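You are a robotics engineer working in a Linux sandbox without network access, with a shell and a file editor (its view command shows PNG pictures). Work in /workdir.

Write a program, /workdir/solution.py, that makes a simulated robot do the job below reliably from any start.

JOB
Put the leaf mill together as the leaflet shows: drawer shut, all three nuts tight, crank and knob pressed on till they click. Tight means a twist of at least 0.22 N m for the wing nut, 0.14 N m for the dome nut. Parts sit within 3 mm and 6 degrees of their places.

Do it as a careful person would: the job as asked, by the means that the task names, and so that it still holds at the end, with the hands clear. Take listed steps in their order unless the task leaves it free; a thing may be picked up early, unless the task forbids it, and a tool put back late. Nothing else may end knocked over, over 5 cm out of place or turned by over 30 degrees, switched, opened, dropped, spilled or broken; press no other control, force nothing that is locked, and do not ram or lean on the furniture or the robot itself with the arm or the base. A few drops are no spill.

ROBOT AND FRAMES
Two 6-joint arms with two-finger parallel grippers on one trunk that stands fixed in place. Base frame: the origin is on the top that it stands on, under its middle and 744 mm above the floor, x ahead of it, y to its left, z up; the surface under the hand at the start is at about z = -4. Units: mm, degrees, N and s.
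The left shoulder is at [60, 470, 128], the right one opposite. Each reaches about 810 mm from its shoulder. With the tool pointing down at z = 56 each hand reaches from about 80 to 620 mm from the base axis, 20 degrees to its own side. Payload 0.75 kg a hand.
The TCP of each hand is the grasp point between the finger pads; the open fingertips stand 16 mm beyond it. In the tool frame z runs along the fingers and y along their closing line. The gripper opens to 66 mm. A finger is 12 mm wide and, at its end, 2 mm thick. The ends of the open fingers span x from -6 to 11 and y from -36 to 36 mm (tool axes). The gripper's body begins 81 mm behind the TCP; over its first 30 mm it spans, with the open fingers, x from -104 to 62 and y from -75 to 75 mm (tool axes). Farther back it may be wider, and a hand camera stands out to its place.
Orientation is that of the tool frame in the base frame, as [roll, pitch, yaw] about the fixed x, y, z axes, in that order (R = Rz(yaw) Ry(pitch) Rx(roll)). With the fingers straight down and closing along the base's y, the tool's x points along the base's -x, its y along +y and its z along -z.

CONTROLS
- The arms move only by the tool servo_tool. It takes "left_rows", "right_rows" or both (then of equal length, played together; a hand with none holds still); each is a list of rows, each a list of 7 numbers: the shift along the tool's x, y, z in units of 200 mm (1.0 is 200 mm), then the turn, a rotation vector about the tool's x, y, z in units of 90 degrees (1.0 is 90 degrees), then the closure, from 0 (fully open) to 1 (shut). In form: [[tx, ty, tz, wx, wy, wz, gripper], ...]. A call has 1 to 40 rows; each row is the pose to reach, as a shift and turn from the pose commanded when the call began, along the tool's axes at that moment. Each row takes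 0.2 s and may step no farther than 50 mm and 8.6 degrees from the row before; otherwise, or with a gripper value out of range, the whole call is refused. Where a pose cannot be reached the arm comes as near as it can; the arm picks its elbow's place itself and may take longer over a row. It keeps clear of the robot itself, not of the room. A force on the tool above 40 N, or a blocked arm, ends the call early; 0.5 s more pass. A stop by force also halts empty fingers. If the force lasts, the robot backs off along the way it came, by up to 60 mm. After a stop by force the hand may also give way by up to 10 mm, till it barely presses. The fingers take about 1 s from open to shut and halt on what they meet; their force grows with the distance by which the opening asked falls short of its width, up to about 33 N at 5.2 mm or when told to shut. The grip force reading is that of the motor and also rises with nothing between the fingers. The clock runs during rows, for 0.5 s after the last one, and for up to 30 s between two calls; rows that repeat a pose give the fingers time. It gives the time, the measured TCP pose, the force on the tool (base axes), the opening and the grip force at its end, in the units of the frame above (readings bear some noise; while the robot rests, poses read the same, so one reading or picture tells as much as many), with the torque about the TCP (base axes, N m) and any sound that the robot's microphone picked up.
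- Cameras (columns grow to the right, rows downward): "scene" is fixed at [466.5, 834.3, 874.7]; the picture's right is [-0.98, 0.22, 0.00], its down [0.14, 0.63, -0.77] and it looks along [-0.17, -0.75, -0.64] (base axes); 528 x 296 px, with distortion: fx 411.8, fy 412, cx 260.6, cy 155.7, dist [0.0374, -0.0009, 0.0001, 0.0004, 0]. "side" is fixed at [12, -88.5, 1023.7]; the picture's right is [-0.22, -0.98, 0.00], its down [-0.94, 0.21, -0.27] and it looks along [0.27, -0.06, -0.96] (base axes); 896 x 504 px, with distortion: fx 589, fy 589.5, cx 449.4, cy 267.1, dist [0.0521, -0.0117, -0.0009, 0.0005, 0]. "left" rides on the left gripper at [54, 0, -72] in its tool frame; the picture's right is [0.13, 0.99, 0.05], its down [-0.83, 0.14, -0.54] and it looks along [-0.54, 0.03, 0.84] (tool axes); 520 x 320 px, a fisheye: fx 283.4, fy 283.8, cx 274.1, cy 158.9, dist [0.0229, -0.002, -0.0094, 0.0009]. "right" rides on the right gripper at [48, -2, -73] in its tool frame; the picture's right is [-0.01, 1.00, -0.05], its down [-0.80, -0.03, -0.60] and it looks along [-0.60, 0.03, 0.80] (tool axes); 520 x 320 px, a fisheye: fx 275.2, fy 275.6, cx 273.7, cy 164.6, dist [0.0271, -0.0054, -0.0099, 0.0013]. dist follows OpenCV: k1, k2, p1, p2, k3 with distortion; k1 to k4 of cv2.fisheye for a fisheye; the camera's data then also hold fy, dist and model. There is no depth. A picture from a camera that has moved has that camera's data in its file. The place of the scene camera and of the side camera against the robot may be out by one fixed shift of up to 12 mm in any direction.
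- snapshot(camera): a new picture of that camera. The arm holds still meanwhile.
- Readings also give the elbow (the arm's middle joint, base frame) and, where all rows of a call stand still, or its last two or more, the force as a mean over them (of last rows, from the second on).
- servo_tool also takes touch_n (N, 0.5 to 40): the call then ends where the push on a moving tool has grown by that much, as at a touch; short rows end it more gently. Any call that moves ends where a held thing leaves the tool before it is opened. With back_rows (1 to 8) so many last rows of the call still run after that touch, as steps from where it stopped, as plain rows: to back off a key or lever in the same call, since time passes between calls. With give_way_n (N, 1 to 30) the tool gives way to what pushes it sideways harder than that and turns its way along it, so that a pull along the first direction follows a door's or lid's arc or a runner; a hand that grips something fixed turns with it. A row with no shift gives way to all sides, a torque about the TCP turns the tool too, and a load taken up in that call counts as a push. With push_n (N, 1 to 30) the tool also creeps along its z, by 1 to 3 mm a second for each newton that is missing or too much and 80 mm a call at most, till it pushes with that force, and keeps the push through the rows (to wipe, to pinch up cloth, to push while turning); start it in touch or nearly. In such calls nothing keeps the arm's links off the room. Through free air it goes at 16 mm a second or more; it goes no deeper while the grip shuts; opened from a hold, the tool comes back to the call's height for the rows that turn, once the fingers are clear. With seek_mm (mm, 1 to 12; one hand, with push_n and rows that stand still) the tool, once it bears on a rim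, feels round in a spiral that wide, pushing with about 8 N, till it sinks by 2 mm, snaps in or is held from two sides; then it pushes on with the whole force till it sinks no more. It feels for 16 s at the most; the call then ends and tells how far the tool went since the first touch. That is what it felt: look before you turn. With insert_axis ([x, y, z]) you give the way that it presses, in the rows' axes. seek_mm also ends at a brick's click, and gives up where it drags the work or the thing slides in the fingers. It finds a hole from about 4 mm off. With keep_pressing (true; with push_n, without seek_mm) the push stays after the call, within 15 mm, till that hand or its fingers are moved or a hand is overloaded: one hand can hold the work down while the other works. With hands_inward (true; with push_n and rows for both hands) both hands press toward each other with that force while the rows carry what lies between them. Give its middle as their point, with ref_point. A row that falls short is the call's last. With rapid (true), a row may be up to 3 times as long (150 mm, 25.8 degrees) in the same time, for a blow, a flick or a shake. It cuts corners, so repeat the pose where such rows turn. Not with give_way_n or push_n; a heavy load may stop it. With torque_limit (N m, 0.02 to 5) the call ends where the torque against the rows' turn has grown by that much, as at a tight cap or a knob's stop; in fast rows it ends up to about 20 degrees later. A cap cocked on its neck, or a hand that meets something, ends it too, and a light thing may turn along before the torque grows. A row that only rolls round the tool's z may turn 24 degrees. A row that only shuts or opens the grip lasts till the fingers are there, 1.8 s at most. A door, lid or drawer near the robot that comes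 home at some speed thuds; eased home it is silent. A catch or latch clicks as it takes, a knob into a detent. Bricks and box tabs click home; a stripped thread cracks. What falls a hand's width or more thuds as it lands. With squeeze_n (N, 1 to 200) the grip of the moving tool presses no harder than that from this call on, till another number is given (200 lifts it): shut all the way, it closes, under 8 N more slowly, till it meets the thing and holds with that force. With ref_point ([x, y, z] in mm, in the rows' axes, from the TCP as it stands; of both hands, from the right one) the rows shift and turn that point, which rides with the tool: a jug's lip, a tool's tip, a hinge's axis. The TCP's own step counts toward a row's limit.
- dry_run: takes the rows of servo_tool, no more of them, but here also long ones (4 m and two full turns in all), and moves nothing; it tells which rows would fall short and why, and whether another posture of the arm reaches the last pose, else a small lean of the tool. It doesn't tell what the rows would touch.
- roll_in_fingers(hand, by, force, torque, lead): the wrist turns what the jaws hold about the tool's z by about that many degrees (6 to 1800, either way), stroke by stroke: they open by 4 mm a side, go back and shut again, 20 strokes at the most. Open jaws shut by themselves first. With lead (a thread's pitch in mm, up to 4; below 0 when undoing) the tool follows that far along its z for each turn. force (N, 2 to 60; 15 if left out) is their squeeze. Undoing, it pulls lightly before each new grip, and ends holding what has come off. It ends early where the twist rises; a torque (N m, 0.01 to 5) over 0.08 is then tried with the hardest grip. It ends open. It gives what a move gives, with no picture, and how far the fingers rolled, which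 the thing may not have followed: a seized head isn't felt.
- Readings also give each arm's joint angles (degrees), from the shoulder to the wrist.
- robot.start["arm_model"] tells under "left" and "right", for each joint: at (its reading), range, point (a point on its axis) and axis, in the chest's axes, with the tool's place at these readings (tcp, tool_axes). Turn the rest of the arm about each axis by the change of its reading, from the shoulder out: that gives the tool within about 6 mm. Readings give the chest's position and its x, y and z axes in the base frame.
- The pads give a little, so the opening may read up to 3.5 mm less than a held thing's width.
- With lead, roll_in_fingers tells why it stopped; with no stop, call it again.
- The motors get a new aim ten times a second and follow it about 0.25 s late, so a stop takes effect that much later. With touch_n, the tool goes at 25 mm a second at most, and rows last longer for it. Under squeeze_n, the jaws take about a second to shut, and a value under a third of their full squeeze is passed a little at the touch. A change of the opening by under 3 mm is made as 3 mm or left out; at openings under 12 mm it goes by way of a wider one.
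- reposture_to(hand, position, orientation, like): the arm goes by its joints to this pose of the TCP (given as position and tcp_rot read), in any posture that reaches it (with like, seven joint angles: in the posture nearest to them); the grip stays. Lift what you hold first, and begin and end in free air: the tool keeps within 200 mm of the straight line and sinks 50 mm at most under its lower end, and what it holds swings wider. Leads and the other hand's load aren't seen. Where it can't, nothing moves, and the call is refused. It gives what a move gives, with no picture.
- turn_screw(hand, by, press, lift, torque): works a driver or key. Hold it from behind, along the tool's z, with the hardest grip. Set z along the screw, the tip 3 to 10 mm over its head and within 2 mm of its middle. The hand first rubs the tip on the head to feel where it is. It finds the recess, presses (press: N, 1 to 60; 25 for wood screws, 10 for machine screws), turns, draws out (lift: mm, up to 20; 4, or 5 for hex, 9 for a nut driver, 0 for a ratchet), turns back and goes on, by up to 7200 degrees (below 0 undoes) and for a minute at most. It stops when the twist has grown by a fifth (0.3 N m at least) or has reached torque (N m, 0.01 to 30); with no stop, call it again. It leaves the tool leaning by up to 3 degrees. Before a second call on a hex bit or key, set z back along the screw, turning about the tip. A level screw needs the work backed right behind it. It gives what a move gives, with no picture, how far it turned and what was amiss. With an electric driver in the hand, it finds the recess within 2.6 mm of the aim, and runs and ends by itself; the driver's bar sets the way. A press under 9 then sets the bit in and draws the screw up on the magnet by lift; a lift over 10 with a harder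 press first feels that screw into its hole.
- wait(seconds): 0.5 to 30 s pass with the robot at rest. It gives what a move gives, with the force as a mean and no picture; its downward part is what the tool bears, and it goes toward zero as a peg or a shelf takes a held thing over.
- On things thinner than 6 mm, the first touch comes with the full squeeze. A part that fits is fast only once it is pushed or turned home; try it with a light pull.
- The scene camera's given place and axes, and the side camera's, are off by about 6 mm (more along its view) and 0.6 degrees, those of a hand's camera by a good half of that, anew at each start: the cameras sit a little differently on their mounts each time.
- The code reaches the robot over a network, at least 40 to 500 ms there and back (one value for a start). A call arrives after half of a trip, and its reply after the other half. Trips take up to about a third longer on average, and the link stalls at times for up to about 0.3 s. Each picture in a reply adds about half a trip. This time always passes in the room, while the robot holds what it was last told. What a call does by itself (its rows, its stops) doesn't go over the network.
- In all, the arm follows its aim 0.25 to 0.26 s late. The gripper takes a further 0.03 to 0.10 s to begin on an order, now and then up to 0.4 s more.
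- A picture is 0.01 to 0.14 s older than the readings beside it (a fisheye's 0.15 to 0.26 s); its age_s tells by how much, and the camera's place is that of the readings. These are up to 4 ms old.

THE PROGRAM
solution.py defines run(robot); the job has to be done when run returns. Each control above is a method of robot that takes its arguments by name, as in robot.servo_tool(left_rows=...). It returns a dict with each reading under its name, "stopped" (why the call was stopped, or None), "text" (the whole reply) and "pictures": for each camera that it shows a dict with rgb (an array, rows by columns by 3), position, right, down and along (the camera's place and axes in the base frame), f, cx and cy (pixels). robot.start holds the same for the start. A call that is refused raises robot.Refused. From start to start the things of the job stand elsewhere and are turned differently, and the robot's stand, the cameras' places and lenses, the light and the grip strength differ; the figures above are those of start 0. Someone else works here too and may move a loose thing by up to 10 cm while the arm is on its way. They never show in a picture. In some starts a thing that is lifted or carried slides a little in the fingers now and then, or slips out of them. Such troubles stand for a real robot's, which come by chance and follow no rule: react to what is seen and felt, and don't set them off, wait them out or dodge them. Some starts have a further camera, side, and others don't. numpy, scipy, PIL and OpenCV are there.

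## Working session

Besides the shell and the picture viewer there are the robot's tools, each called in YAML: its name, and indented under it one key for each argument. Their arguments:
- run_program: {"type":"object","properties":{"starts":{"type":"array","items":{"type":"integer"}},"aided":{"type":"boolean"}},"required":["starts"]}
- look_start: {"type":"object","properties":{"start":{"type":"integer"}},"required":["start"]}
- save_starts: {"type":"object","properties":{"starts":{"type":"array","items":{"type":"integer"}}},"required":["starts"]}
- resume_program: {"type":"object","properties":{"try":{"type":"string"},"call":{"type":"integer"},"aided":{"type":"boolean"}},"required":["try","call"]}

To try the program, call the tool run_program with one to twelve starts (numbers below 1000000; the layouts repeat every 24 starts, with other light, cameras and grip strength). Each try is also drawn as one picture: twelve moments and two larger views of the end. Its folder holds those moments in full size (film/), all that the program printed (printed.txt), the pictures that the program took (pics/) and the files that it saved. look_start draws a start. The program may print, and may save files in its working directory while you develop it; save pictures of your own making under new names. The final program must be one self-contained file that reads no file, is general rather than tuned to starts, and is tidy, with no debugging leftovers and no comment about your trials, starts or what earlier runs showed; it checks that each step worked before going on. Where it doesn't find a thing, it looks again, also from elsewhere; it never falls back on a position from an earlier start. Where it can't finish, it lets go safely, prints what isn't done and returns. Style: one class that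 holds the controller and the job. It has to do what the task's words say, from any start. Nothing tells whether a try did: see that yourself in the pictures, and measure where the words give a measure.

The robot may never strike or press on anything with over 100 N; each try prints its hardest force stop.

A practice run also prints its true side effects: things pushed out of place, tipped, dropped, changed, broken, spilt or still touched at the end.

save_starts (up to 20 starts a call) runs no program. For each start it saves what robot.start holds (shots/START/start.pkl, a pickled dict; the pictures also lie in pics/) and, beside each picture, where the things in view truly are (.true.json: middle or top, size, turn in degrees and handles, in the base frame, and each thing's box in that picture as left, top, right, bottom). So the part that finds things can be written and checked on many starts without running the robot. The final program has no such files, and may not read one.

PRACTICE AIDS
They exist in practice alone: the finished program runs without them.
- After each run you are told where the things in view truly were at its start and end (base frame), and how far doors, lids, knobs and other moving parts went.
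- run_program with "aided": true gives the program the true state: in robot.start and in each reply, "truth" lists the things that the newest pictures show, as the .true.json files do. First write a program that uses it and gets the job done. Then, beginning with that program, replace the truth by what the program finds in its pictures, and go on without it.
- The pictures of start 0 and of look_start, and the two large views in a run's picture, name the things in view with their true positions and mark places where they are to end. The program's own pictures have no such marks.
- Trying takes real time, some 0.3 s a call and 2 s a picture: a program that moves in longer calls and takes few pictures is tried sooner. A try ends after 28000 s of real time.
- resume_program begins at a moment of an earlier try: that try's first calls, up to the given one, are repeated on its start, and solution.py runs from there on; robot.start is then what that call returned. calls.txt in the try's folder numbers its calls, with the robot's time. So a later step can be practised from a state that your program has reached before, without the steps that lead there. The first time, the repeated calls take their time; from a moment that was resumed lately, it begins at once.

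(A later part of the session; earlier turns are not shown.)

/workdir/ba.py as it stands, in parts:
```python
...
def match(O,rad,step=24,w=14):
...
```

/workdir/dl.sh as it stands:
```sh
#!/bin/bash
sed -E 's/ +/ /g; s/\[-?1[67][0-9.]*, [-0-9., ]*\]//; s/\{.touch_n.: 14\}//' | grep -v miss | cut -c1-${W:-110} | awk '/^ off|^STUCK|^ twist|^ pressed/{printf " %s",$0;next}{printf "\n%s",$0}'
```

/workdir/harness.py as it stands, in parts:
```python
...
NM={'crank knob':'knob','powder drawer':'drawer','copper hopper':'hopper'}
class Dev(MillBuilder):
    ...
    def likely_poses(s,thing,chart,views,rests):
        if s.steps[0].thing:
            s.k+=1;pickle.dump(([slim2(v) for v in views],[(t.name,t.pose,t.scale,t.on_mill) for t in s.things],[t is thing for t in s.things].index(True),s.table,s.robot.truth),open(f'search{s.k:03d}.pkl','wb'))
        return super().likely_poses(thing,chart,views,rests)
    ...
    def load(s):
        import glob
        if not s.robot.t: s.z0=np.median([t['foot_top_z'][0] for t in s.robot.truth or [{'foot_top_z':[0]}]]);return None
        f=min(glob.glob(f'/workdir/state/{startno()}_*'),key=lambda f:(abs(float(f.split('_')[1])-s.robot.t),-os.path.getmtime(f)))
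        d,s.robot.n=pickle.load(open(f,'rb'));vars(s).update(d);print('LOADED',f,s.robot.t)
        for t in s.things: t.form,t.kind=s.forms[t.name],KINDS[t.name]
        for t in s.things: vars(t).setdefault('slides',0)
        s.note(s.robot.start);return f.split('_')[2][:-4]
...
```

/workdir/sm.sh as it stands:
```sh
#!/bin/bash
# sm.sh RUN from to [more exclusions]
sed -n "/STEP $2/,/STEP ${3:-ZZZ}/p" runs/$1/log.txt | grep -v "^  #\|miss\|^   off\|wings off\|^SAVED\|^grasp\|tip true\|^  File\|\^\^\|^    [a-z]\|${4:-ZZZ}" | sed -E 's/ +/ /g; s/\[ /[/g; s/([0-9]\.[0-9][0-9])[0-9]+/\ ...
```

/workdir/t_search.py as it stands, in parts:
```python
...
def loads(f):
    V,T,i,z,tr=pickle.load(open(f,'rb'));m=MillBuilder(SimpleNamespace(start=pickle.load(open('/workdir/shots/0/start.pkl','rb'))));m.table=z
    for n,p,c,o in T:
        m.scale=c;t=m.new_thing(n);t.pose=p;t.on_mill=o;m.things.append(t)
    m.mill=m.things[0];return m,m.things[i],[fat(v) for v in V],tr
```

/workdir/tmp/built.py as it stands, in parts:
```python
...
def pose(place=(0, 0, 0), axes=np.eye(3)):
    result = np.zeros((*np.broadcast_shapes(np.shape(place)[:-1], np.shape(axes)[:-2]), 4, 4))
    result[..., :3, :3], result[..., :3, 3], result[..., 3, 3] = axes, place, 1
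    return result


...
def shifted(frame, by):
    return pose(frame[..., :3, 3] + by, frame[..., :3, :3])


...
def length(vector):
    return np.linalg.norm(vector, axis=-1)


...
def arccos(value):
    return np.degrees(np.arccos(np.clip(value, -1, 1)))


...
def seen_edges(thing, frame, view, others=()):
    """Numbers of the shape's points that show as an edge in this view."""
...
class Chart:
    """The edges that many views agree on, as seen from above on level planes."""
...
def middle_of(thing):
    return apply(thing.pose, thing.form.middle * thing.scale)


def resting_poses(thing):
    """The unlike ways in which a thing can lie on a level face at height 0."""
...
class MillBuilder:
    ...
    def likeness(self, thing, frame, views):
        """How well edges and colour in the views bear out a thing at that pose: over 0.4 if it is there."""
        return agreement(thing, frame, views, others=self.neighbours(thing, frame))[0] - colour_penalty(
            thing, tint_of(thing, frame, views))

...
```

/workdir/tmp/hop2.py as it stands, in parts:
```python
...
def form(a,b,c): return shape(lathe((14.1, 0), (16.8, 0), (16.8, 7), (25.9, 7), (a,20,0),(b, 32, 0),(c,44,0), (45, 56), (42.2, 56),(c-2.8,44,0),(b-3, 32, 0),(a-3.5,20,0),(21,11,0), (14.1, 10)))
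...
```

```bash
cd /workdir; python - <<'E'
import glob,re,numpy as np,collections
Q=collections.defaultdict(list)
for d in sorted(glob.glob('runs/0[34][0189]_start*')):
    if int(d[5:8])<38: continue
    try: L=open(d+'/log.txt').read().split('\n')
    except: continue
    big=[];step=''
    for l in L:
        if l.startswith('STEP'): step=l.split()[1]
        if 'miss [' in l:
            v=np.array(l.split('[')[1].strip(' ]').split(),float)
            if np.linalg.norm(v)>8: big.append(step+':%d'%np.linalg.norm(v))
        m=re.match(r'measure ([a-z ]+) ([\d.]+)',l)
        if m: Q[m[1]].append(float(m[2]))
        m=re.match(r'spindle ([\d.]+) tip',l)
        if m: Q['spindle@'+step].append(float(m[1]))
    tips=[l.split('[')[1].split()[0] for l in L if l.startswith('  tip [')]
    print(d[5:],tips,len(big),big[:7])
for k,v in Q.items(): print(k,len(v),np.sort(v)[:9],np.median(v))
E
```

```text
038_start0 ['-4.57', '-4.47', '-4.48'] 0 []
038_start1 ['-5.14', '-5.04'] 0 []
038_start2 ['-4.96', '-4.63', '-4.71'] 0 []
038_start3 ['-4.22', '-4.12', '-4.02'] 0 []
038_start4 ['-4.39', '-4.4', '-4.4'] 0 []
038_start5 ['-5.05', '-5.05', '-4.87'] 0 []
039_start2 [] 0 []
040_start26 [] 0 []
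040_start27 ['-5.', '-4.9', '-4.71'] 1 ['dome:14']
040_start30 [] 0 []
040_start31 [] 0 []
040_start32 [] 0 []
040_start33 [] 0 []
040_start34 [] 0 []
040_start36 [] 0 []
041_start26 ['-4.68', '-4.57', '-4.48'] 1 ['ring:8']
041_start30 ['-4.91', '-4.84', '-4.94'] 0 []
041_start31 ['-4.96', '-4.97', '-5.06'] 0 []
041_start32 ['-4.91', '-4.83', '-4.63'] 65 ['drawer:60', 'drawer:58', 'drawer:55', 'foot:46', 'foot:46', 'foot:45', 'foot:45']
041_start33 ['-5.27', '-5.17', '-5.07'] 2 ['drawer:9', 'drawer:8']
041_start34 ['-4.18', '-3.88', '-3.58'] 37 ['ring:8', 'ring:8', 'ring:8', 'ring:8', 'ring:8', 'ring:8', 'ring:32']
041_start35 ['-5.09', '-5.1', '-4.9'] 0 []
041_start36 ['-4.6', '-4.51', '-4.41'] 1 ['dome:9']
041_start37 [] 5 ['dome:50', 'dome:14', 'dome:29', 'dome:29', 'dome:47']
041_start38 [] 0 []
drawer 15 [0.34 0.39 0.39 0.43 0.45 0.46 0.48 0.49 0.49] 0.49
foot bearing 15 [0.35 0.38 0.41 0.42 0.42 0.42 0.43 0.44 0.45] 0.44
spindle@spindle 14 [0.11 0.14 0.17 0.18 0.29 0.41 0.45 0.46 0.46] 0.455
spindle@cone 14 [0.11 0.14 0.15 0.35 0.43 0.44 0.46 0.46 0.46] 0.46
cone burr 12 [0.14 0.34 0.37 0.37 0.37 0.37 0.38 0.39 0.39] 0.375
spindle@ring 13 [0.12 0.12 0.35 0.41 0.43 0.44 0.45 0.45 0.45] 0.45
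ring burr 21 [0.15 0.15 0.17 0.18 0.18 0.18 0.19 0.2  0.25] 0.32
spacer 20 [0.58 0.6  0.6  0.62 0.65 0.66 0.67 0.67 0.68] 0.69
spindle@clamp 10 [0.31 0.42 0.47 0.48 0.5  0.5  0.52 0.52 0.53] 0.5
clamp plate 11 [0.16 0.21 0.54 0.59 0.61 0.62 0.62 0.63 0.63] 0.62
spindle@wing 26 [0.32 0.33 0.36 0.37 0.37 0.38 0.38 0.39 0.39] 0.48
wing nut 16 [0.37 0.4  0.4  0.4  0.41 0.42 0.42 0.43 0.43] 0.43
spindle@hopper 8 [0.48 0.48 0.49 0.51 0.51 0.52 0.53 0.54] 0.51
hopper 8 [0.34 0.48 0.53 0.53 0.54 0.55 0.56 0.61] 0.535
spindle@bearing 8 [0.35 0.36 0.39 0.41 0.41 0.41 0.43 0.45] 0.41
bearing bar 24 [0.53 0.53 0.54 0.55 0.55 0.56 0.56 0.56 0.57] 0.58
spindle@flanged 8 [0.37 0.39 0.39 0.41 0.42 0.42 0.42 0.43] 0.415
flanged bush 8 [0.58 0.59 0.61 0.62 0.66 0.66 0.7  0.72] 0.64
spindle@nylon 8 [0.4  0.4  0.42 0.44 0.44 0.44 0.44 0.47] 0.44
nylon collar 8 [0.44 0.44 0.47 0.47 0.47 0.48 0.49 0.58] 0.47
spindle@crank 8 [0.33 0.37 0.38 0.39 0.39 0.4  0.41 0.42] 0.39
crank 206 [0.24 0.26 0.27 0.3  0.31 0.31 0.33 0.33 0.33] 0.4
spindle@dome 9 [0.23 0.28 0.33 0.34 0.34 0.35 0.38 0.38 0.39] 0.34
dome nut 9 [0.2  0.25 0.26 0.36 0.42 0.44 0.5  0.51 0.51] 0.42
knob 6 [0.19 0.22 0.5  0.52 0.53 0.56] 0.51
```

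```bash
cd /workdir; cat src/f_find.py; sed -n '/^def joint_lag/,/^def shares/p' src/a_geom.py | head -70; cat ed.py
```

```text
# ---------------------------------------------------------------- searching the table

TABLE = (20, -610), (620, 350)  # the corners of the part that is searched


class Chart:
    """The edges that many views agree on, as seen from above on level planes."""

    STEP = 1.4

    def __init__(self, views, height, low, high):
        self.low, self.height, self.fields, self.layers = np.array(low[:2], float), height, [], {}
        self.size = tuple(cv2.getOptimalDFTSize(int(side / self.STEP)) for side in np.subtract(high[:2], low[:2]))
        for view in views:
            eye = view.pose[:3, 3]
            coarse = table_grid(eye - 480, eye + 480, 16, height)
            seen = coarse[self.weight(view, coarse, project(view, coarse)) > 0]
            if len(seen):
                grid = table_grid(seen.min(0) - 16, seen.max(0) + 16, self.STEP, height)
                pixels = project(view, grid)
                rgb, weight = sample(view.rgb, pixels), 3000 * self.weight(view, grid, pixels)[..., None]
                edges = edge_field(rgb)
                self.fields.append((eye, grid[0, 0, :2].copy(), [np.dstack([values * weight, weight]).astype(np.int16) for values in (
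                    edges[..., :2] / (edges[..., 2:] + FAINT_EDGE ** 2), tints(rgb, view))]))

    @staticmethod
    def weight(view, grid, pixels):
        offset = grid - view.pose[:3, 3]
        distance = np.linalg.norm(offset, axis=-1)
        return sample(view.clear, pixels, cv2.INTER_NEAREST) * np.clip(-offset[..., 2] / distance - 0.5, 0, 0.3) * (
            1000 / np.maximum(distance, 150))

    def mean(self, which, height):
        """The views' mean of the edges (0) or the tints (1) at that height."""
        total = np.zeros((*self.size[::-1], 3 + which), np.float32)
        for eye, corner, fields in self.fields:
            zoom = (eye[2] - height) / (eye[2] - self.height)
            shift = (eye[:2] + (corner - eye[:2]) * zoom - self.low) / self.STEP
            total += cv2.warpAffine(fields[which], np.c_[np.eye(2) * zoom, shift], self.size)
        return total[..., :-1] / (total[..., -1:] + 200)

    def layer(self, height):
        """The spectrum of the edges at that height."""
        if height not in self.layers:
            self.layers = dict(list(self.layers.items())[-5:])
            self.layers[height] = fft2(self.mean(0, height) @ np.complex64([1, 1j]))
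        return self.layers[height]

    def stencil(self, places, values):
        """The spectrum that gathers a layer's values from these places (x + iy) around each spot."""
        kernel, at = np.zeros(self.size[::-1], np.complex64), np.round(-places / self.STEP)
        np.add.at(kernel, (at.imag.astype(int) % self.size[1], at.real.astype(int) % self.size[0]), values)
        return fft2(kernel)

    def spots(self, thing, rest, yaws, count):
        """The likeliest poses of a thing that rests like this, turned by one of the yaws."""
        form, up = thing.form, rest[2, :3]
        first, second = form.first @ up > 0.01, form.second @ up > 0.01
        chosen = np.flatnonzero(((first != second) | (first & form.sharp)) & (np.abs(form.along @ up) < 0.8))
        lifted = form.points[chosen] + 0.8 * unit(form.first[chosen] + form.second[chosen])
        chosen = chosen[~is_solid(form, lifted[:, None] + up * RAY_STEPS[:, None]).any(1)]
        points, core = apply(rest, form.points[chosen] * thing.scale), apply(rest, form.core * thing.scale)
        along = form.along[chosen] @ rest[:3, :3].T
        bands = np.round((points[:, 2].max() - points[:, 2]) / 5).astype(int)
        weights = 1 / (np.abs(unit(along[:, :2]) @ unit(along[:, :2]).T) > 0.94).sum(1)  # all directions count alike
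        sizes = np.bincount(bands, weights)
        groups = [bands == band for band in np.argsort(-sizes)[:3] if sizes[band] > 0.2 * sizes.max()]
        weights /= weights @ np.sum(groups, axis=0)
        wrong = fft2(np.minimum(colour_penalty(thing, self.mean(1, np.percentile(core[:, 2], 75))), 0.5).astype(np.float32))
        best, best_yaw = np.full(self.size[::-1], -1.0), np.zeros(self.size[::-1])
        for yaw in yaws:
            flat = np.array([1, 1j, 0]) * np.exp(1j * np.radians(yaw))
            total = wrong * self.stencil(core @ flat, -1 / len(core))
            for group in groups:
                total += self.layer(round(points[group, 2].mean())) * self.stencil(
                    points[group] @ flat, -np.exp(-2j * np.angle(along[group] @ flat)) * weights[group])
            score = ifft2(total).real
            best_yaw[score > best] = yaw
            best = np.maximum(best, score)
        found = []
        for _ in range(count):
            _, score, _, at = cv2.minMaxLoc(best)
            found.append((score, upright((*(self.low + np.multiply(at, self.STEP)), 0), best_yaw[at[::-1]]) @ rest))
            cv2.circle(best, at, 9, -1, -1)
        return found


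def middle_of(thing):
    return apply(thing.pose, thing.form.middle * thing.scale)


def resting_poses(thing):
    """The unlike ways in which a thing can lie on a level face at height 0."""
    hull = ConvexHull(thing.form.points)
    downs, corners = hull.equations[:, :3], hull.points[hull.vertices]
    if not thing.kind.period:
        downs = np.c_[length(downs[:, :2]), 0 * downs[:, 1], downs[:, 2]]
    downs = unit(np.unique(np.vstack([-EZ, downs]).round(3), axis=0))
    depths = (corners @ downs.T).max(0)
    heights, kept = depths - downs @ thing.form.middle, []
    for i in np.argsort(heights):
        twins = downs[i] * [[1, 1, 1], [-1, -1, 1]][:1 + (thing.kind.period == 180)]
        tipped = turn(8 * unit(np.cross(downs[i], np.random.default_rng(0).normal(size=(100, 3))))) @ downs[i]
        steady = heights[i] < min(45, ((corners - thing.form.middle) @ tipped.T).max(0).min())
        if steady and not (thing.kind.two_faced and downs[i, 2] > 0.9) and all((twins @ downs[k]).max() < 0.96 for k in kept):
            kept.append(i)
    return [resting(thing, Rotation.align_vectors([-EZ], [downs[i]])[0].as_matrix()) for i in kept]


def resting(thing, axes=np.eye(3)):
    """The pose of a thing that lies turned like this on a level face, with its middle over the origin."""
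    middle = axes @ thing.form.middle
    return pose(-thing.scale * np.append(middle[:2], (thing.form.points @ axes[2]).min()), axes)


def nearest_views(thing, frame, views, count):
    """The views that show a thing best."""
    middle = apply(frame, thing.form.middle * thing.scale)
    showing = [view for view in views if sample(view.clear, project(view, middle[None, None]), cv2.INTER_NEAREST)[0, 0]]
    return sorted(showing, key=lambda view: length(view.pose[:3, 3] - middle))[:count]


def tints(rgb, view):
    """Colours against the table's in that view: brightness, redness and yellowness, as logarithms."""
    table = np.percentile(view.rgb[::6, ::6][view.clear[::6, ::6] > 0], 65, axis=0)
    return np.log((rgb + 10.0) / (table + 10)) @ [[0.33, 1, 0], [0.34, -1, 1], [0.33, 0, -1]]


def colour_penalty(thing, tint):
    own = thing.kind.tint
    spread = [0.17, 0.06 + 0.15 * abs(own[1]), 0.09 + 0.25 * max(own[2], 0)]
    odd, to_glare = (tint - own) / spread, (GLARE - own) / spread
    glare = np.clip(odd @ to_glare / (to_glare @ to_glare), 0, float(thing.kind.shiny))
    return 0.15 * np.maximum(0.0, length(odd - np.multiply.outer(glare, to_glare)) - 2) + 0.12 * glare


def tint_of(thing, frame, views):
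    points, seen = apply(frame, thing.form.core * thing.scale), [np.zeros(3)]
    for view in views:
        pixels = project(view, points)[:, None]
        seen.append(tints(sample(view.rgb, pixels)[sample(view.clear, pixels, cv2.INTER_NEAREST) > 0], view))
    return np.median(np.vstack(seen), axis=0)
def joint_lag(joints, way):
    """Degrees by which weight and friction keep the joints from their aims, as they turn this way."""
    _, lift, elbow, roll, bend, _ = np.radians(joints)
    fore = np.sin(lift + elbow) + 0.25 * np.sin(lift + elbow + bend * np.cos(roll))
    whole = fore + 1.3 * np.sin(lift + 0.2)
    return way * [0.14, 0.1 + 0.39 * whole, 0.38, 0.15, 0.19, 0.15] - [0, 0.59 * whole, 0.42 * fore, 0, 0, 0]


def leeway(joints):
    """Degrees to the nearest end of a joint's range."""
    return np.minimum(joints - JOINT_RANGE[0], JOINT_RANGE[1] - joints).min(-1)


def within_reach(arm, tools):
    """Tool poses, drawn in where the elbow would be stretched and tilted where the wrist is overbent."""
    for _ in range(12):
        joints = joints_for(arm, tools)
        far, bent = joints[:, 2:3] < JOINT_RANGE[0, 2] + 2, joints[:, 4:5] > JOINT_RANGE[1, 4] - 2
        if not (far | bent).any():
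            break
        inward = unit((shoulder(arm.name) - tools[:, :3, 3]) * [1, 1, 0])
        tools = pose(tools[:, :3, 3] + 8 * far * inward, turn(2 * bent * np.cross(EZ, inward)) @ tools[:, :3, :3])
    return tools


def joint_path(arm, start, goal, step=30.0):
    """Joint angles from after start up to goal, in steps of about so many mm at the tool."""
    tools = tool_poses(arm.name, np.linspace(start, goal, 9), 0 * ERROR_SPREAD)
    way = np.linalg.norm(np.diff(tools[:, :3, 3], axis=0), axis=1).sum()
    angle = np.linalg.norm(turn_of(tools[:-1, :3, :3].transpose(0, 2, 1) @ tools[1:, :3, :3]), axis=1).sum()
    return [start + (goal - start) * share for share in shares(max(way / step, angle / 7.5), ease=True)]


# ---------------------------------------------------------------- cameras

def project(view, points):
    """Pixels of points of the room in a hand camera's fisheye picture."""
    local = (points - view.pose[:3, 3]) @ view.pose[:3, :3]
    off = np.hypot(local[..., 0], local[..., 1]) + 1e-9
    angle = np.arctan2(off, local[..., 2])
    k, square = view.dist, angle * angle
    bent = angle * (1 + square * (k[0] + square * (k[1] + square * (k[2] + square * k[3]))))
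    return local[..., :2] * (np.where(angle < 1.3, bent, 9.0) / off)[..., None] * view.focal + view.middle


def sample(image, pixels, how=cv2.INTER_LINEAR):
    """The image's values at pixels (rows, columns, 2); zero outside."""
    return cv2.remap(image, np.ascontiguousarray(pixels, np.float32), None, how)


def table_grid(low, high, step, height):
    x, y = np.meshgrid(np.arange(low[0], high[0], step), np.arange(low[1], high[1], step))
    return np.dstack([x, y, np.full(x.shape, height)])


def masked_blur(image, mask, sigma):
    weight = cv2.GaussianBlur(mask, (0, 0), sigma) + 1e-6
    if image.ndim == 3:
        mask, weight = mask[..., None], weight[..., None]
    return cv2.GaussianBlur(image * mask, (0, 0), sigma) / weight


def disc(radius):
    return cv2.getStructuringElement(cv2.MORPH_ELLIPSE, (2 * radius + 1,) * 2)
def sub(p,*prs):
    import glob
    p=glob.glob('/workdir/src/'+p+'*')[0] if '.' not in p else p
    s=open(p).read()
    for a,b in zip(prs[::2],prs[1::2]):
        assert s.count(a)==1,(a,s.count(a));s=s.replace(a,b)
    open(p,'w').write(s)
```

```bash
cd /workdir; W=700 ./sm.sh 041_start30 foot spindle | head -12; grep -n 'stopped' runs/041_start3[056]/log.txt | grep -v 'left the tool\|touch\|torque' | sed -E 's/ +/ /g' | cut -c1-330; grep -B14 'TROUBLE the hand came' runs/041_start36/log.txt | W=170 ./dl.sh; echo; grep -B14 'TROUBLE the hand came' runs/041_start35/log.txt | W=170 ./dl.sh
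```

```text
STEP foot bearing cpu 41 wall 928
refit foot bearing 0.8 [-0.13 0.38 -0. ]
width foot bearing 16.3 16.7
grip foot bearing 0.5 0.56 0.5 [0.27 -0.32 -0.01] [0.21 -0.6 0. ]
grip foot bearing 0.38 0.53 0.2 [0.01 -0.02 0.01] [0.06 -0.63 0. ] S1  pressed 5 [-0.1 0. 4.3]  pressed 10 [-0.1 0.1 4.1]  pressed 8 15.8 [-0.2 0.1 3.5]  pressed 15 21.9 [-0.2 -0. 3.6]  pressed 21 29.3 [-0.3 -0.1 3.5]  pressed 26 38.1 [-0.3 -0.2 3.5]
measure foot bearing 0.47 0.47 [0.72 0.92 62.98] 44.9 tilt 2.4 foot bearing [338, -85, 69] -110 0 [62.45 86.62]
TROUBLE the foot bearing isn't home [('mount', 1621)]
width foot bearing 16.2 16.7  pressed 5 [0.3 0.5 4.4]  pressed 10 [-0.1 0.6 3.8]  pressed 8 17.3 [0.1 -0.5 3.4]  pressed 15 24.9 [0.1 -0.6 3.4]  pressed 21 30 [0. -0.7 3.4]  pressed 26 29.7 [-0.1 -0.9 -0.2]  pressed 30 33 [-0.1 -1. -0.2]
measure foot bearing 0.5 0.52 [0.88 0.22 59.06] 45 tilt 3.6 foot bearing [338, -85, 65] -109 0 [58.42 82.59] foot bearing [338, -85, 65] -109 0 [58.42 82.59]
STEP spindle cpu 44 wall 1156

runs/041_start30/log.txt:1848: #1111 2462s r 7 [342.7, -85.1, 180.4] [179.3, -1.8, -88.4] F [0.2, 0.6, 1.5] Tz -0.05 o 14.3 0.1 ['stopped in row 7 (right hand): the force on the tool passed its limit at 44 N (the readings are from after the stop); the commanded pose is now the measured one']
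runs/041_start36/log.txt:721: #596 988s r 7 [323.1, -159.7, 128.0] [177.9, 32.1, -128.0] F [-2.9, -2.3, 5.1] Tz 0.05 o 50.0 0.4 ['stopped in row 7 (right hand): the force on the tool passed its limit at 40 N (the readings are from after the stop); the commanded pose is now the measured one']

 #447 821s r 20 [229.5, -314.8, 165.4]  F [1.5, 1.1, 0.1] Tz 0.01 o 65.9 0.2 
 #448 824s r 8 [237.8, -354.8, 162.5]  F [2.1, 1.1, 0.4] Tz -0.04 o 65.9 0.0 
 #450 828s r 20 [110.9, -284.8, 199.4]  F [-1.5, -2.1, -1.7] Tz 0.02 o 65.9 0.1 
 #451 829s r 1 [110.9, -284.8, 199.4]  F [-0.1, -1.4, -0.7] Tz -0.01 o 65.9 0.1 
 #453 834s r 20 [209.0, -475.4, 64.4]  F [0.7, 0.2, 0.8] Tz -0.02 o 65.9 0.0 
 #454 835s r 1 [209.0, -475.4, 64.4]  F [-0.5, 0.6, 0.8] Tz 0.01 o 65.9 0.0 
refit ring burr 0.74 [0.64 0.5 0. ]
 #456 837s r 8 [208.2, -475.1, 44.6]  F [1.8, 0.0, 1.6] Tz -0.05 o 65.9 0.0 
 #457 839s r 9 [212.6, -476.2, 23.3]  F [-11.1, -1.2, 29.6] Tz -0.15 o 65.9 0.0 
TROUBLE the hand came down on something [('mount', 1610), ('bring', 1539), ('prepare', 1465), ('move_aside', 1453), ('take', 1389), ('grip', 1378), ('settle', 1005)]

 wings off 1.0 0.38
 #818 1798s r 8 [328.8, -204.9, 129.7]  F [0.8, 0.1, 1.8] Tz 0.03 o 20.2 0.0 
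 #819 1802s r 18 {'torque_limit': 0.21} [333.5, -203.3, 130.7]  F [-1.0, 0.5, -0.6] Tz 0.03 o 20.5 0.8 
 #820 1806s r 18 {'torque_limit': 0.21} [332.1, -208.6, 131.4]  F [-0.3, -0.8, -0.4] Tz 0.05 o 20.8 1.8 ['stopped in row 15 (right hand): the torque grew by the amount as
 #821 1808s r 7 [334.2, -210.9, 129.6]  F [-3.0, -3.1, 3.9] Tz 0.0 o 20.0 0.0 
 #822 1809s r 6 [334.7, -210.9, 145.7]  F [0.8, 0.1, -2.1] Tz -0.03 o 20.2 0.1 
 #823 1814s r 20 [330.1, -203.5, 148.5]  F [1.9, 1.7, 0.6] Tz 0.05 o 20.2 0.0 
 #824 1817s r 10 [327.3, -204.8, 147.6]  F [1.7, 1.0, -0.2] Tz 0.01 o 20.2 0.0 
 wings off 2.0 0.36
 #826 1819s r 7 [328.0, -204.1, 133.0]  F [-1.7, -1.1, 10.4] Tz -0.02 o 20.5 0.8 
TROUBLE the hand came down on something [('fit_wing_nut', 1774), ('settle', 1005)]
```

```bash
cd /workdir; for s in 30 31 35 36; do echo; echo == $s; W=330 ./sm.sh 041_start$s knob ZZZ 'measure crank\|^refit\|^width\|^grip' ; done; ls runs/041_start30 | grep -v '^v[0-9]'
```

```text
== 30

STEP knob cpu 82 wall 4966 crank [340, -41, 192] 86 3 [180.29 216.55] crank [341, -128, 192] -91 3 [181.3 216.55] crank [342, -128, 192] -90 3 [181.3 216.55]
measure knob 0.52 0.52 [1.34 -83.68 195.42] -1.2 tilt 3.3 crank [342, -128, 192] -90 3 [181.3 216.55]
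squeezed 45.22 True
STEP end cpu 86 wall 5138
measure bearing bar 0.56 0.56 [1.78 -2.82 149.54] -15.3 tilt 0.0 bearing bar [340, -87, 151] -104 0 [149.06 164.17]
measure bearing bar 0.55 0.55 [1.23 -1.6 149.45] -179.7 tilt 0.1 bearing bar [340, -87, 151] -88 0 [149.06 164.17] crank [341, -127, 193] -89 2 [182.3 216.55]
nudged [2.68 5.01 199.57] copper hopper [337, -84, 123] -92 0 [100.72 157.12] dome nut [342, -80, 200] -157 3 [195.4 217.55] crank [344, -121, 194] -87 2 [184.32 217.55] crank [340, -125, 193] -89 1 [183.31 216.55] clamp plate [338, -84, 98] -88 0 [99.71 107.77] copper hopper [337, -84, 123] -92 0 [100.72 157.12] dome nut [339, 
nudged [2.5 5.82 201.01] copper hopper [338, -83, 123] -92 0 [100.72 157.12] dome nut [339, -78, 200] -158 3 [195.4 217.55] crank [341, -121, 195] -88 1 [184.32 217.55] crank [339, -125, 193] -89 1 [183.31 216.55] clamp plate [338, -84, 98] -88 0 [99.71 107.77] copper hopper [338, -84, 123] -92 0 [100.72 157.12] dome nut [339, -
measure bearing bar 0.56 0.56 [0.2 -0.16 149.52] -179.1 tilt 0.1 bearing bar [339, -85, 151] -88 0 [149.06 164.17]


== 31

STEP knob cpu 82 wall 5201 crank [349, -68, 196] 85 2 [182.57 217.88] crank [351, -152, 196] -85 2 [183.58 217.88] crank [350, -152, 196] -86 2 [183.58 217.88] crank [350, -152, 196] -87 2 [183.58 217.88]
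measure knob 0.5 0.5 [2.76 -82.36 196.8 ] 2.3 tilt 1.5 crank [350, -153, 196] -87 2 [182.57 217.88]
squeezed 45.18 True
STEP end cpu 87 wall 5378
measure bearing bar 0.6 0.59 [1.18 -0.79 148.92] -5.9 tilt 0.0 bearing bar [348, -112, 153] -95 0 [150.3 165.43]
measure bearing bar 0.53 0.55 [1.36 -0.97 150.2 ] 0.1 tilt 0.1 bearing bar [349, -111, 153] -89 0 [150.3 165.43] crank [352, -151, 196] -87 2 [183.58 217.88] crank [350, -152, 196] -88 1 [183.58 217.88]
nudged [1.86 5.22 199.94] copper hopper [347, -109, 126] 13 1 [100.87 159.37] dome nut [350, -105, 203] 122 3 [196.7 218.89] crank [351, -148, 197] -88 1 [185.6 217.88] crank [350, -149, 197] -88 0 [185.6 217.88] clamp plate [347, -110, 101] 91 0 [100.87 108.94] copper hopper [347, -109, 126] 13 0 [101.88 157.36] dome nut [348, 
measure bearing bar 0.58 0.55 [0.45 0.71 149.87] 0.3 tilt 0.1 bearing bar [349, -110, 153] -89 0 [150.3 165.43]


== 35

STEP knob cpu 79 wall 4549 crank [333, -88, 193] 87 2 [180.73 216.47] crank [333, -172, 193] -90 2 [181.75 216.47] crank [333, -172, 193] -89 2 [181.75 216.47]
measure knob 0.56 0.56 [2.24 -83.06 196.47] 0.5 tilt 0.8 crank [333, -173, 193] -89 2 [181.75 216.47]
squeezed 45.23 True
STEP end cpu 83 wall 4687
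measure bearing bar 0.58 0.58 [1.94 -0.82 148.5 ] -3.6 tilt 0.0 bearing bar [332, -132, 151] -93 0 [149.08 164.39]
measure bearing bar 0.58 0.59 [2.19 -1.47 149.16] -1 tilt 0.1 bearing bar [333, -132, 151] -90 0 [149.08 164.39] crank [336, -172, 193] -86 2 [181.75 216.47] crank [332, -172, 193] -89 2 [181.75 216.47]
nudged [1.78 5.86 199.1 ] copper hopper [330, -129, 124] -148 0 [100.06 157.24] dome nut [333, -125, 200] -36 2 [196.05 217.49] crank [333, -169, 194] -90 1 [184.81 216.47] crank [333, -170, 194] -89 1 [183.79 216.47] crank [332, -170, 194] -89 1 [183.79 216.47] clamp plate [331, -130, 99] 91 0 [100.06 107.21] copper hopper [330
measure bearing bar 0.6 0.62 [0.25 -0.47 148.12] -2.6 tilt 0.1 bearing bar [332, -130, 151] -92 0 [149.08 164.39]
measure bearing bar 0.63 0.65 [1.09 0.31 149.8 ] -179.5 tilt 0.2 bearing bar [332, -131, 151] -89 0 [149.08 164.39]


== 36

STEP knob cpu 86 wall 4662 crank [330, -111, 214] 80 3 [181.8 217.79] crank [320, -204, 215] -96 2 [182.73 217.79] crank [321, -205, 215] -95 2 [182.73 217.79]
measure knob 0.53 0.53 [1.96 -82.5 196.6 ] 0.1 tilt 2.3 crank [321, -205, 215] -95 2 [181.8 217.79]
squeezed 45.21 True
STEP end cpu 90 wall 4797
measure bearing bar 0.71 0.73 [1.01 -1.53 149.72] -2.3 tilt 0.0 bearing bar [324, -160, 169] -98 0 [149.5 165.19] crank [320, -205, 215] -95 2 [182.73 217.79]
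nudged [1.23 5.25 199.05] copper hopper [322, -157, 139] -74 0 [101.51 157.81] dome nut [326, -152, 223] 100 3 [196.57 218.72] crank [323, -199, 217] -93 1 [185.49 218.72] crank [320, -203, 215] -95 1 [183.65 216.87] crank [320, -203, 215] -95 1 [183.65 217.79] crank [320, -203, 215] -95 2 [183.65 217.79] clamp plate [322, -157,
nudged [1.59 4.66 198.31] copper hopper [322, -157, 138] -74 0 [101.51 157.81] dome nut [325, -153, 223] 100 2 [196.57 218.72] crank [323, -198, 217] -93 1 [185.49 218.72] crank [319, -203, 215] -95 1 [183.65 216.87] clamp plate [322, -157, 111] -95 0 [100.59 108.9 ] copper hopper [322, -157, 138] -74 0 [101.51 157.81] dome nut 
nudged [1.3 5.27 198.58] copper hopper [322, -157, 138] -74 0 [101.51 157.81] dome nut [325, -152, 223] 100 3 [196.57 218.72] crank [322, -197, 217] -93 1 [185.49 218.72] crank [320, -198, 217] -95 1 [185.49 218.72] clamp plate [322, -157, 111] -95 0 [100.59 108.9 ] copper hopper [322, -157, 138] -74 0 [101.51 157.81] dome nut [
measure bearing bar 0.73 0.7 [0.14 2.52 150.2 ] -1.7 tilt 0.0 bearing bar [324, -155, 169] -97 0 [149.5 165.19]

calls.txt
film
film.png
log.txt
pics
printed.txt
solution.py
```

```bash
cd /workdir; for s in 37 38; do grep 'DROPPED\|RESULT\|GAVE UP\|^TRUE\|^STEP' runs/041_start$s/log.txt | sed -E 's/ +/ /g; s/ mill z.*//; s/ cpu.*//; s/([0-9]\.[0-9])[0-9]+/\1/g; s/\.0([], ])/\1/g' | uniq | awk '/^STEP/{printf "\n"}{printf "%s ",$0}' | cut -c1-260; done; echo; grep -B3 'TROUBLE the hand' runs/041_start37/log.txt | sed -E 's/ +/ /g' | grep -v miss | cut -c1-260 | head -18; grep -B3 'TROUBLE the hand' runs/041_start38/log.txt | sed -E 's/ +/ /g' | grep -v miss | cut -c1-260 | head -9; cat t_search.py
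```

```text
STEP found 
STEP foot bearing DROPPED TRUE foot bearing [414, -461, 2] -63 91 [-7, 11] RESULT [ 450.9 -460.4 -7.1] 0.0 TRUE foot bearing [448, -465, 6] 150 179 [-7, 18] 
STEP cone burr DROPPED TRUE cone burr [290, -465, 6] -78 0 [-6, 19] RESULT [ 147.2 -237.6 -7.1] 0.0 TRUE cone burr [290, -465, 6] -78 0 [-6, 19] 
STEP spacer2 DROPPED TRUE spacer [181, 5, 7] -57 0 [-6, 21] TRUE spacer [240, 94, 7] -70 0 [-6, 21] RESULT [229.2 19.8 -7.1] 0.0 TRUE spacer [181, 5, 7] -57 0 [-6, 21] TRUE spacer [240, 94, 7] -70 0 [-6, 21] 
STEP wing nut2 DROPPED TRUE wing nut [323, 0, 4] -97 0 [-6, 14] TRUE wing nut [390, 102, 4] -93 0 [-6, 14] RESULT [332.2 -38.3 -7.1] 0.0 TRUE wing nut [323, 0, 4] -97 0 [-6, 14] TRUE wing nut [390, 102, 4] -93 0 [-6, 14] 
STEP bearing bar DROPPED TRUE bearing bar [405, -367, 1] -117 0 [-6, 9] RESULT [ 415.7 -371.4 -7.1] 0.0 TRUE bearing bar [405, -367, 1] -117 0 [-6, 9] 
STEP flanged bush DROPPED TRUE flanged bush [227, -330, 1] -50 0 [-6, 8] RESULT [ 249.9 -319.1 -7.1] 0.0 TRUE flanged bush [227, -330, 1] -50 0 [-6, 8] 
STEP nylon collar DROPPED TRUE nylon collar [318, -393, -1] -81 0 [-6, 5] RESULT [ 258.2 -405.9 -7.1] 0.0 TRUE nylon collar [318, -393, -1] -81 0 [-6, 5] 
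STEP crank DROPPED TRUE crank [517, -382, 9] -72 0 [-6, 25] RESULT [ 316.3 -398.9 -7.1] 8.5e-07 TRUE crank [517, -382, 9] -72 0 [-6, 25] 
STEP dome nut DROPPED TRUE dome nut [236, -444, 4] -79 0 [-6, 14] RESULT [ 470.9 -299.3 -7.1] 0.0 TRUE dome nut [236, -444, 4] -79 0 [-6, 14] 
STEP knob DROPPED RESULT [ 390.7 -440 -7.1] 0.0 
STEP spindle DROPPED TRUE spindle [484, -548, 70] 91 0 [-3, 143] GAVE UP the spindle can't be brought within reach TRUE spindle [484, -548, 70] 91 0 [-3, 143] 
STEP ring burr DROPPED TRUE ring burr [373, -545, 7] -98 0 [-6, 21] RESULT [ 158.5 -301.9 -7.1] 0.0 TRUE ring burr [373, -545, 7] -98 0 [-6, 21] 
STEP hopper DROPPED TRUE copper hopper [430, 13, 22] -101 0 [-6, 50] RESULT [148.3 90.7 -7.1] 0.0 TRUE copper hopper [430, 13, 22] -101 0 [-6, 50] 

STEP found 
STEP foot bearing DROPPED TRUE foot bearing [191, -290, -1] 145 90 [-11, 10] RESULT [ 209.8 -259.9 -9.4] 0.0 TRUE foot bearing [212, -260, 3] -95 0 [-9, 14] 
STEP cone burr DROPPED TRUE cone burr [152, -233, 4] -38 0 [-9, 16] RESULT [ 151.1 -231.9 -9.4] 0.0 TRUE cone burr [152, -233, 4] -38 0 [-9, 16] 
STEP spacer2 DROPPED TRUE spacer [162, -34, 5] -75 0 [-9, 18] TRUE spacer [394, 208, 5] -112 0 [-9, 18] RESULT [163.3 -33.3 -9.4] 0.0 TRUE spacer [162, -34, 5] -75 0 [-9, 18] TRUE spacer [394, 208, 5] -112 0 [-9, 18] 
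STEP wing nut2 DROPPED TRUE wing nut [288, -408, -1] -4 125 [-14, 11] TRUE wing nut [324, 161, 1] -99 0 [-9, 12] RESULT [ 294.9 -359.6 -9.4] 0.0 TRUE wing nut [297, -358, 1] -111 0 [-9, 12] TRUE wing nut [324, 161, 1] -99 0 [-9, 12] 
STEP bearing bar DROPPED TRUE bearing bar [397, -380, 50] -45 20 [26, 75] GAVE UP the bearing bar can't be brought within reach TRUE bearing bar [397, -380, 50] -45 20 [26, 75] 
STEP flanged bush DROPPED TRUE flanged bush [375, 20, -2] -93 0 [-9, 6] RESULT [ 391.1 -319.3 -9.4] 0.0 TRUE flanged bush [375, 20, -2] -93 0 [-9, 6] 
STEP nylon collar DROPPED TRUE nylon collar [233, -188, -3] -120 0 [-9, 3] RESULT [ 200.7 -283.7 -9.4] 0.0 TRUE nylon collar [233, -188, -3] -120 0 [-9, 3] 
STEP crank DROPPED TRUE crank [470, -313, 7] -89 0 [-9, 22] RESULT [ 439.9 -393.1 -9.4] 0.0 TRUE crank [470, -313, 7] -89 0 [-9, 22] 
STEP dome nut DROPPED TRUE dome nut [325, -439, 1] -106 0 [-9, 11] RESULT [ 262.1 -439.7 -9.4] 0.0 TRUE dome nut [325, -439, 1] -106 0 [-9, 11] 
STEP knob DROPPED GAVE UP the hand was stopped on its way 
STEP spindle DROPPED TRUE spindle [498, -467, 67] -99 2 [-5, 138] GAVE UP the spindle can't be brought within reach TRUE spindle [498, -467, 67] -99 2 [-5, 138] 
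STEP ring burr DROPPED TRUE ring burr [216, -501, 5] -94 0 [-9, 18] RESULT [ 177.2 -336.9 -9.4] 0.0 TRUE ring burr [216, -501, 5] -94 0 [-9, 18] 
STEP hopper DROPPED TRUE copper hopper [480, 84, 19] -98 0 [-9, 46] RESULT [170.3 99.6 -9.4] 0.0 TRUE copper hopper [480, 84, 19] -98 0 [-9, 46] 

 #641 1435s r 20 [535.8, -341.0, 125.8] [145.6, -16.6, -168.6] F [-2.7, -0.1, 6.2] Tz -0.28 o 36.0 0.0 
 #642 1436s r 6 [553.2, -347.0, 108.4] [145.0, -6.2, -165.1] F [-4.4, -0.7, 2.2] Tz -0.33 o 36.0 0.1 ['stopped in row 6 (right hand): the force on the tool passed its limit at 42 N (the readings are from after the stop); the commanded pose is now the measured 
TROUBLE the hand was stopped on its way [('act', 7), ('prepare', 1465), ('move_aside', 1453), ('take', 1389), ('grip', 1372), ('travel', 1054)]
--
 #651 1461s r 20 [536.9, -341.1, 124.4] [145.6, -16.0, -168.4] F [-3.8, -0.9, 9.3] Tz -0.49 o 36.0 0.0 
 #652 1462s r 6 [553.5, -348.3, 108.4] [144.8, -5.9, -164.2] F [-4.8, -1.6, 2.5] Tz -0.26 o 36.0 0.0 ['stopped in row 5 (right hand): the force on the tool passed its limit at 45 N (the readings are from after the stop); the commanded pose is now the measured 
TROUBLE the hand was stopped on its way [('act', 7), ('prepare', 1465), ('move_aside', 1453), ('take', 1389), ('grip', 1372), ('travel', 1054)]
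--
 #661 1486s r 20 [537.6, -342.1, 125.2] [145.1, -15.5, -167.7] F [-2.7, -1.8, 10.5] Tz -0.51 o 36.0 0.0 
 #662 1488s r 6 [554.4, -348.6, 108.6] [144.7, -5.5, -164.1] F [-3.2, -0.7, 2.9] Tz -0.31 o 36.0 0.1 ['stopped in row 5 (right hand): the force on the tool passed its limit at 43 N (the readings are from after the stop); the commanded pose is now the measured 
TROUBLE the hand was stopped on its way [('act', 7), ('prepare', 1465), ('move_aside', 1453), ('take', 1389), ('grip', 1372), ('travel', 1054)]
--
refit dome nut 0.55 [-0.76 0.13 0. ]
 #674 1517s r 17 [557.2, -353.9, 104.2] [145.9, -4.8, -162.5] F [-3.6, -0.1, 0.1] Tz -0.14 o 36.0 0.1 ['stopped in row 14 (right hand): the force on the tool passed its limit at 40 N (the readings are from after the stop); the commanded pose is now the measure
TROUBLE the hand met something [('act', 7), ('prepare', 1465), ('move_aside', 1453), ('take', 1389), ('grip', 1377), ('settle', 1001)]
--
refit dome nut 0.5 [-0.21 -0.21 -0. ]
 #686 1545s r 10 [532.3, -319.7, 59.4] [-152.7, -15.7, -167.0] F [-18.9, -7.1, 23.0] Tz 1.08 o 36.0 0.1 
 #683 1499s r 20 [464.3, -254.8, 124.9] [-178.6, -29.4, 174.3] F [-1.2, 0.0, 4.9] Tz -0.11 o 37.1 0.0 
 #684 1501s r 7 [464.7, -242.5, 93.0] [-177.1, -27.9, 172.3] F [-4.9, -0.9, -1.4] Tz -0.01 o 37.1 0.0 ['stopped in row 6 (right hand): the force on the tool passed its limit at 52 N (the readings are from after the stop); the commanded pose is now the measured
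TROUBLE the hand was stopped on its way [('act', 7), ('prepare', 1465), ('move_aside', 1453), ('take', 1389), ('grip', 1372), ('travel', 1054)]
--
 #693 1523s r 20 [462.3, -255.1, 121.1] [-178.5, -29.9, 174.4] F [1.7, 0.8, 1.8] Tz -0.01 o 37.1 0.0 
 #694 1525s r 7 [463.2, -248.6, 93.4] [-176.6, -28.5, 171.4] F [-3.7, -0.8, 0.5] Tz -0.15 o 37.1 0.0 ['stopped in row 5 (right hand): the force on the tool passed its limit at 53 N (the readings are from after the stop); the commanded pose is now the measured 
TROUBLE the hand was stopped on its way [('act', 7), ('prepare', 1465), ('move_aside', 1453), ('take', 1389), ('grip', 1372), ('travel', 1054)]
--
 #703 1548s r 20 [463.8, -256.2, 119.7] [-178.7, -30.1, 174.1] F [1.1, 0.4, 1.2] Tz 0.01 o 37.1 0.0 
from harness import *
F=build_forms()
import lib; lib.build_forms=lambda:F
def loads(f):
    V,T,i,z,tr=pickle.load(open(f,'rb'));m=MillBuilder(SimpleNamespace(start=pickle.load(open('/workdir/shots/0/start.pkl','rb'))));m.table=z
    for n,p,c,o in T:
        m.scale=c;t=m.new_thing(n);t.pose=p;t.on_mill=o;m.things.append(t)
    m.mill=m.things[0];return m,m.things[i],[fat(v) for v in V],tr
```

```bash
cd /workdir; for s in 37 38; do W=150 ./sm.sh 041_start$s spindle ring | uniq | head -16; ls runs/041_start$s/search* | wc -l; done; cat > tmp/ts.py <<'E'
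import sys;sys.path.insert(0,'/workdir')
from t_search import *
import glob
for f in sorted(glob.glob('runs/041_start*/search*.pkl')):
    V,T,i,z,tr=pickle.load(open(f,'rb'))
    if len(V)!=3: continue
    m,t,V,tr=loads(f)
    tru=[x for x in tr if NM.get(x['name'],x['name'])==t.name]
    tru=min(tru,key=lambda x:length(x['centre']-t.pose[:3,3])) if tru else None
    mid,size=middle_of(t),max(t.form.radius,t.form.top/2)
    ch=Chart(V,z,mid-size-40,mid+size+40);o=[]
    import io,contextlib
    for r in resting_poses(t):
        with contextlib.redirect_stdout(io.StringIO()): P=m.likely_poses(t,ch,V,[shifted(r,EZ*z)])
        if P:
            n=sum(len(seen_edges(t,P[0],v)) for v in V)
            o.append(f"{arccos(r[2,2]):.0f}:{m.likeness(t,P[0],V):.2f}/{n}")
    print(f[14:16],t.name[:6],tru and (tru['tilt'],int(length(tru['centre']-mid))),*o)
E
python tmp/ts.py
```

```text
STEP spindle cpu 116 wall 2970
refit peg block 0.61 [-0.62 0.01 0. ]
width spindle 6.5 7.0
grip spindle 0.55 0.55 0.5 [-0.06 -0.2 0.04] [-0.19 -0.34 -0. ]
DROPPED spindle [484, -548, 70] 91 0 [2.99 148.45]
TROUBLE the spindle isn't where it was [('act', 12), ('check_load', 1398)]
likely spindle -0.04[370. -33.] -0.06[525. 133.]
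likely spindle 0.15[354. 107.] -0.17[303. 67.]
refit spindle 0.46 [-6.46 1.89 -0. ]
TROUBLE the spindle can't be brought within reach [('act', 7), ('prepare', 1465), ('move_aside', 1456)]
GAVE UP the spindle can't be brought within reach spindle [484, -548, 70] 91 0 [2.99 148.45]
STEP ring burr cpu 119 wall 3071

29

STEP spindle cpu 88 wall 2658
refit peg block 0.53 [-0.56 -0.15 0. ]
width spindle 6.4 6.9
grip spindle 0.44 0.48 -0.7 [-0.44 -0.35 0. ] [0.22 0.18 -0. ]
DROPPED spindle [498, -467, 67] -99 2 [4.05 148.66]
TROUBLE the spindle isn't where it was [('act', 12), ('check_load', 1398)]
likely spindle 0.08[425. -253.] -0.10[139. -91.]
likely spindle -0.06[349. -282.] -0.10[380. -282.]
refit spindle 0.15 [-0.54 -0.08 0. ]
likely spindle -0.09[264. -125.] -0.19[207. -116.]
refit spindle 0.24 [4.23 -0.7 -0. ]
likely spindle -0.08[331. -430.] -0.21[375. -467.]
likely spindle 0.07[389. -506.] -0.10[413. -460.]
refit spindle 0.29 [-1.84 4.13 0. ]
TROUBLE the spindle can't be brought within reach [('act', 7), ('prepare', 1465), ('move_aside', 1456)]
31
26 foot b (0, 3) 90:0.25/278 0:0.75/331 180:0.77/237
31 dome n (0, 0) 0:0.90/213 90:0.35/241 108:0.36/232
32 foot b (0, 1) 90:0.25/250 0:0.76/333 180:0.76/237
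32 spindl (29, 211) 90:0.02/471
32 spindl (29, 200) 90:0.14/268
32 spindl (29, 188) 90:0.29/634
34 cone b (0, 12) 0:0.63/423 108:-0.00/374 180:0.06/224
36 cone b (0, 2) 0:0.66/413 108:0.10/338 180:0.22/201
37 foot b (91, 5) 90:0.73/279 0:0.08/305 180:0.09/240
37 cone b (0, 268) 0:0.55/417 108:0.11/421 180:0.11/427
37 spacer (0, 4) 90:0.22/293 0:0.91/331
37 spacer (0, 22) 90:0.76/321 0:0.22/332
37 wing n (0, 66) 90:0.25/460 90:0.22/467 125:0.38/478 0:0.15/502 51:0.10/469 180:0.17/480
37 bearin (0, 12) 180:0.15/1095 0:0.64/986 90:0.14/979
37 flange (0, 24) 180:0.79/454 0:0.53/317 52:0.31/328 90:0.22/358
37 nylon  (0, 60) 0:0.84/310 90:0.26/293
37 crank (0, 209) 0:0.75/878 90:0.31/829 90:0.24/849 150:0.36/815 166:0.42/819 161:0.36/829
37 dome n (0, 314) 0:0.45/213 90:0.41/234 108:0.44/288
37 knob None 79:0.19/331 180:0.18/335 0:0.19/358
37 knob None 79:0.11/329 180:0.24/340 0:0.20/351
37 spindl (0, 602) 90:0.31/575
37 ring b (0, 324) 180:0.67/960 0:0.80/976 90:0.15/868
37 hopper (0, 292) 180:0.13/1454 0:0.81/1595 38:0.30/1492 60:0.31/1333
38 foot b (90, 1) 90:0.63/281 0:0.06/312 180:0.04/201
38 cone b (0, 4) 0:0.48/434 108:0.10/369 180:0.24/310
38 spacer (0, 2) 90:0.26/299 0:0.78/342
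38 spacer (0, 1) 90:0.20/292 0:0.87/341
38 wing n (125, 3) 90:0.27/467 90:0.26/463 125:0.50/478 0:0.14/513 51:0.21/458 180:0.11/493
38 bearin (20, 74) 180:0.80/1097 0:0.31/997 90:0.13/1036
38 flange (0, 328) 180:0.34/457 0:0.42/315 52:0.73/330 90:0.22/385
38 nylon  (0, 100) 0:0.85/300 90:0.28/294
38 crank (0, 46) 0:0.70/894 90:0.27/841 90:0.21/835 150:0.30/829 166:0.37/789 161:0.32/815
38 dome n (0, 63) 0:0.83/214 90:0.34/204 108:0.39/241
38 knob None 79:0.71/325 180:0.12/338 0:0.10/353
38 spindl (2, 171) 90:0.15/460
38 spindl (2, 470) 90:0.14/328
38 spindl (2, 216) 90:0.21/524
38 ring b (0, 168) 180:0.73/911 0:0.76/927 90:0.17/905
38 hopper (0, 355) 180:-0.10/1569 0:0.08/1513 38:0.66/1524 60:0.08/1369
```

```bash
cd /workdir; ls runs/041_start33/film; python - <<'E'
import sys;sys.path.insert(0,'/workdir')
from harness import *
import glob
ims=[]
for n in ('055','056','057'):
    v,T,tr=pickle.load(open(glob.glob(f'runs/041_start33/v{n}*.pkl')[0],'rb'));ims.append(v.rgb)
v,T,tr=pickle.load(open(glob.glob(f'runs/041_start33/v006*.pkl')[0],'rb'));ims.append(v.rgb)
cv2.imwrite('tmp/a.png',np.hstack(ims[1:])[...,::-1])
E
grep -B8 -A4 '#1088 ' runs/041_start33/log.txt | W=200 ./dl.sh
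```

```text
00_0s.png
01_62s.png
02_123s.png
03_228s.png
04_363s.png
05_553s.png
06_757s.png
07_990s.png
08_1221s.png
09_1503s.png
10_1851s.png
11_2225s.png

 #1084 2037s r 3 [454.9, -142.6, 23.0]  F [0.9, 0.3, -0.5] Tz -0.03 o 65.8 0.0 
 #1085 2038s r 3 [454.9, -142.6, 23.0]  F [0.5, 0.1, -1.5] Tz -0.01 o 65.8 0.1 
 #1086 2039s r 3 [455.3, -143.0, 23.2]  F [-0.2, -0.1, -1.5] Tz -0.04 o 65.8 0.0 
 #1087 2041s r 2 [455.5, -144.3, 23.4]  F [-1.8, -0.5, 0.1] Tz -0.06 o 58.8 32.8 
width clamp plate 58.8 58.6
 #1088 2043s r 8 [456.8, -145.1, 44.5]  F [1.6, 0.2, -1.2] Tz 0.01 o 13.0 0.1 ['stopped in row 7 (right hand): the held thing left the tool; the commanded pose is now the measured one']
grip clamp plate 0.13 0.23 -1.0 [-0.96 0.08 -0. ] [0.01 0.15 0.66]
 tip true tilt 2 est 0.2 dz -23.4
 #1090 2048s r 20 [348.4, -123.8, 238.0]  F [1.9, 2.6, 1.1] Tz 0.01 o 0.0 25.9 
 #1091 2049s r 2 [348.4, -123.7, 238.0]  F [3.1, 1.7, 0.5] Tz 0.04 o 0.0 25.3 
```

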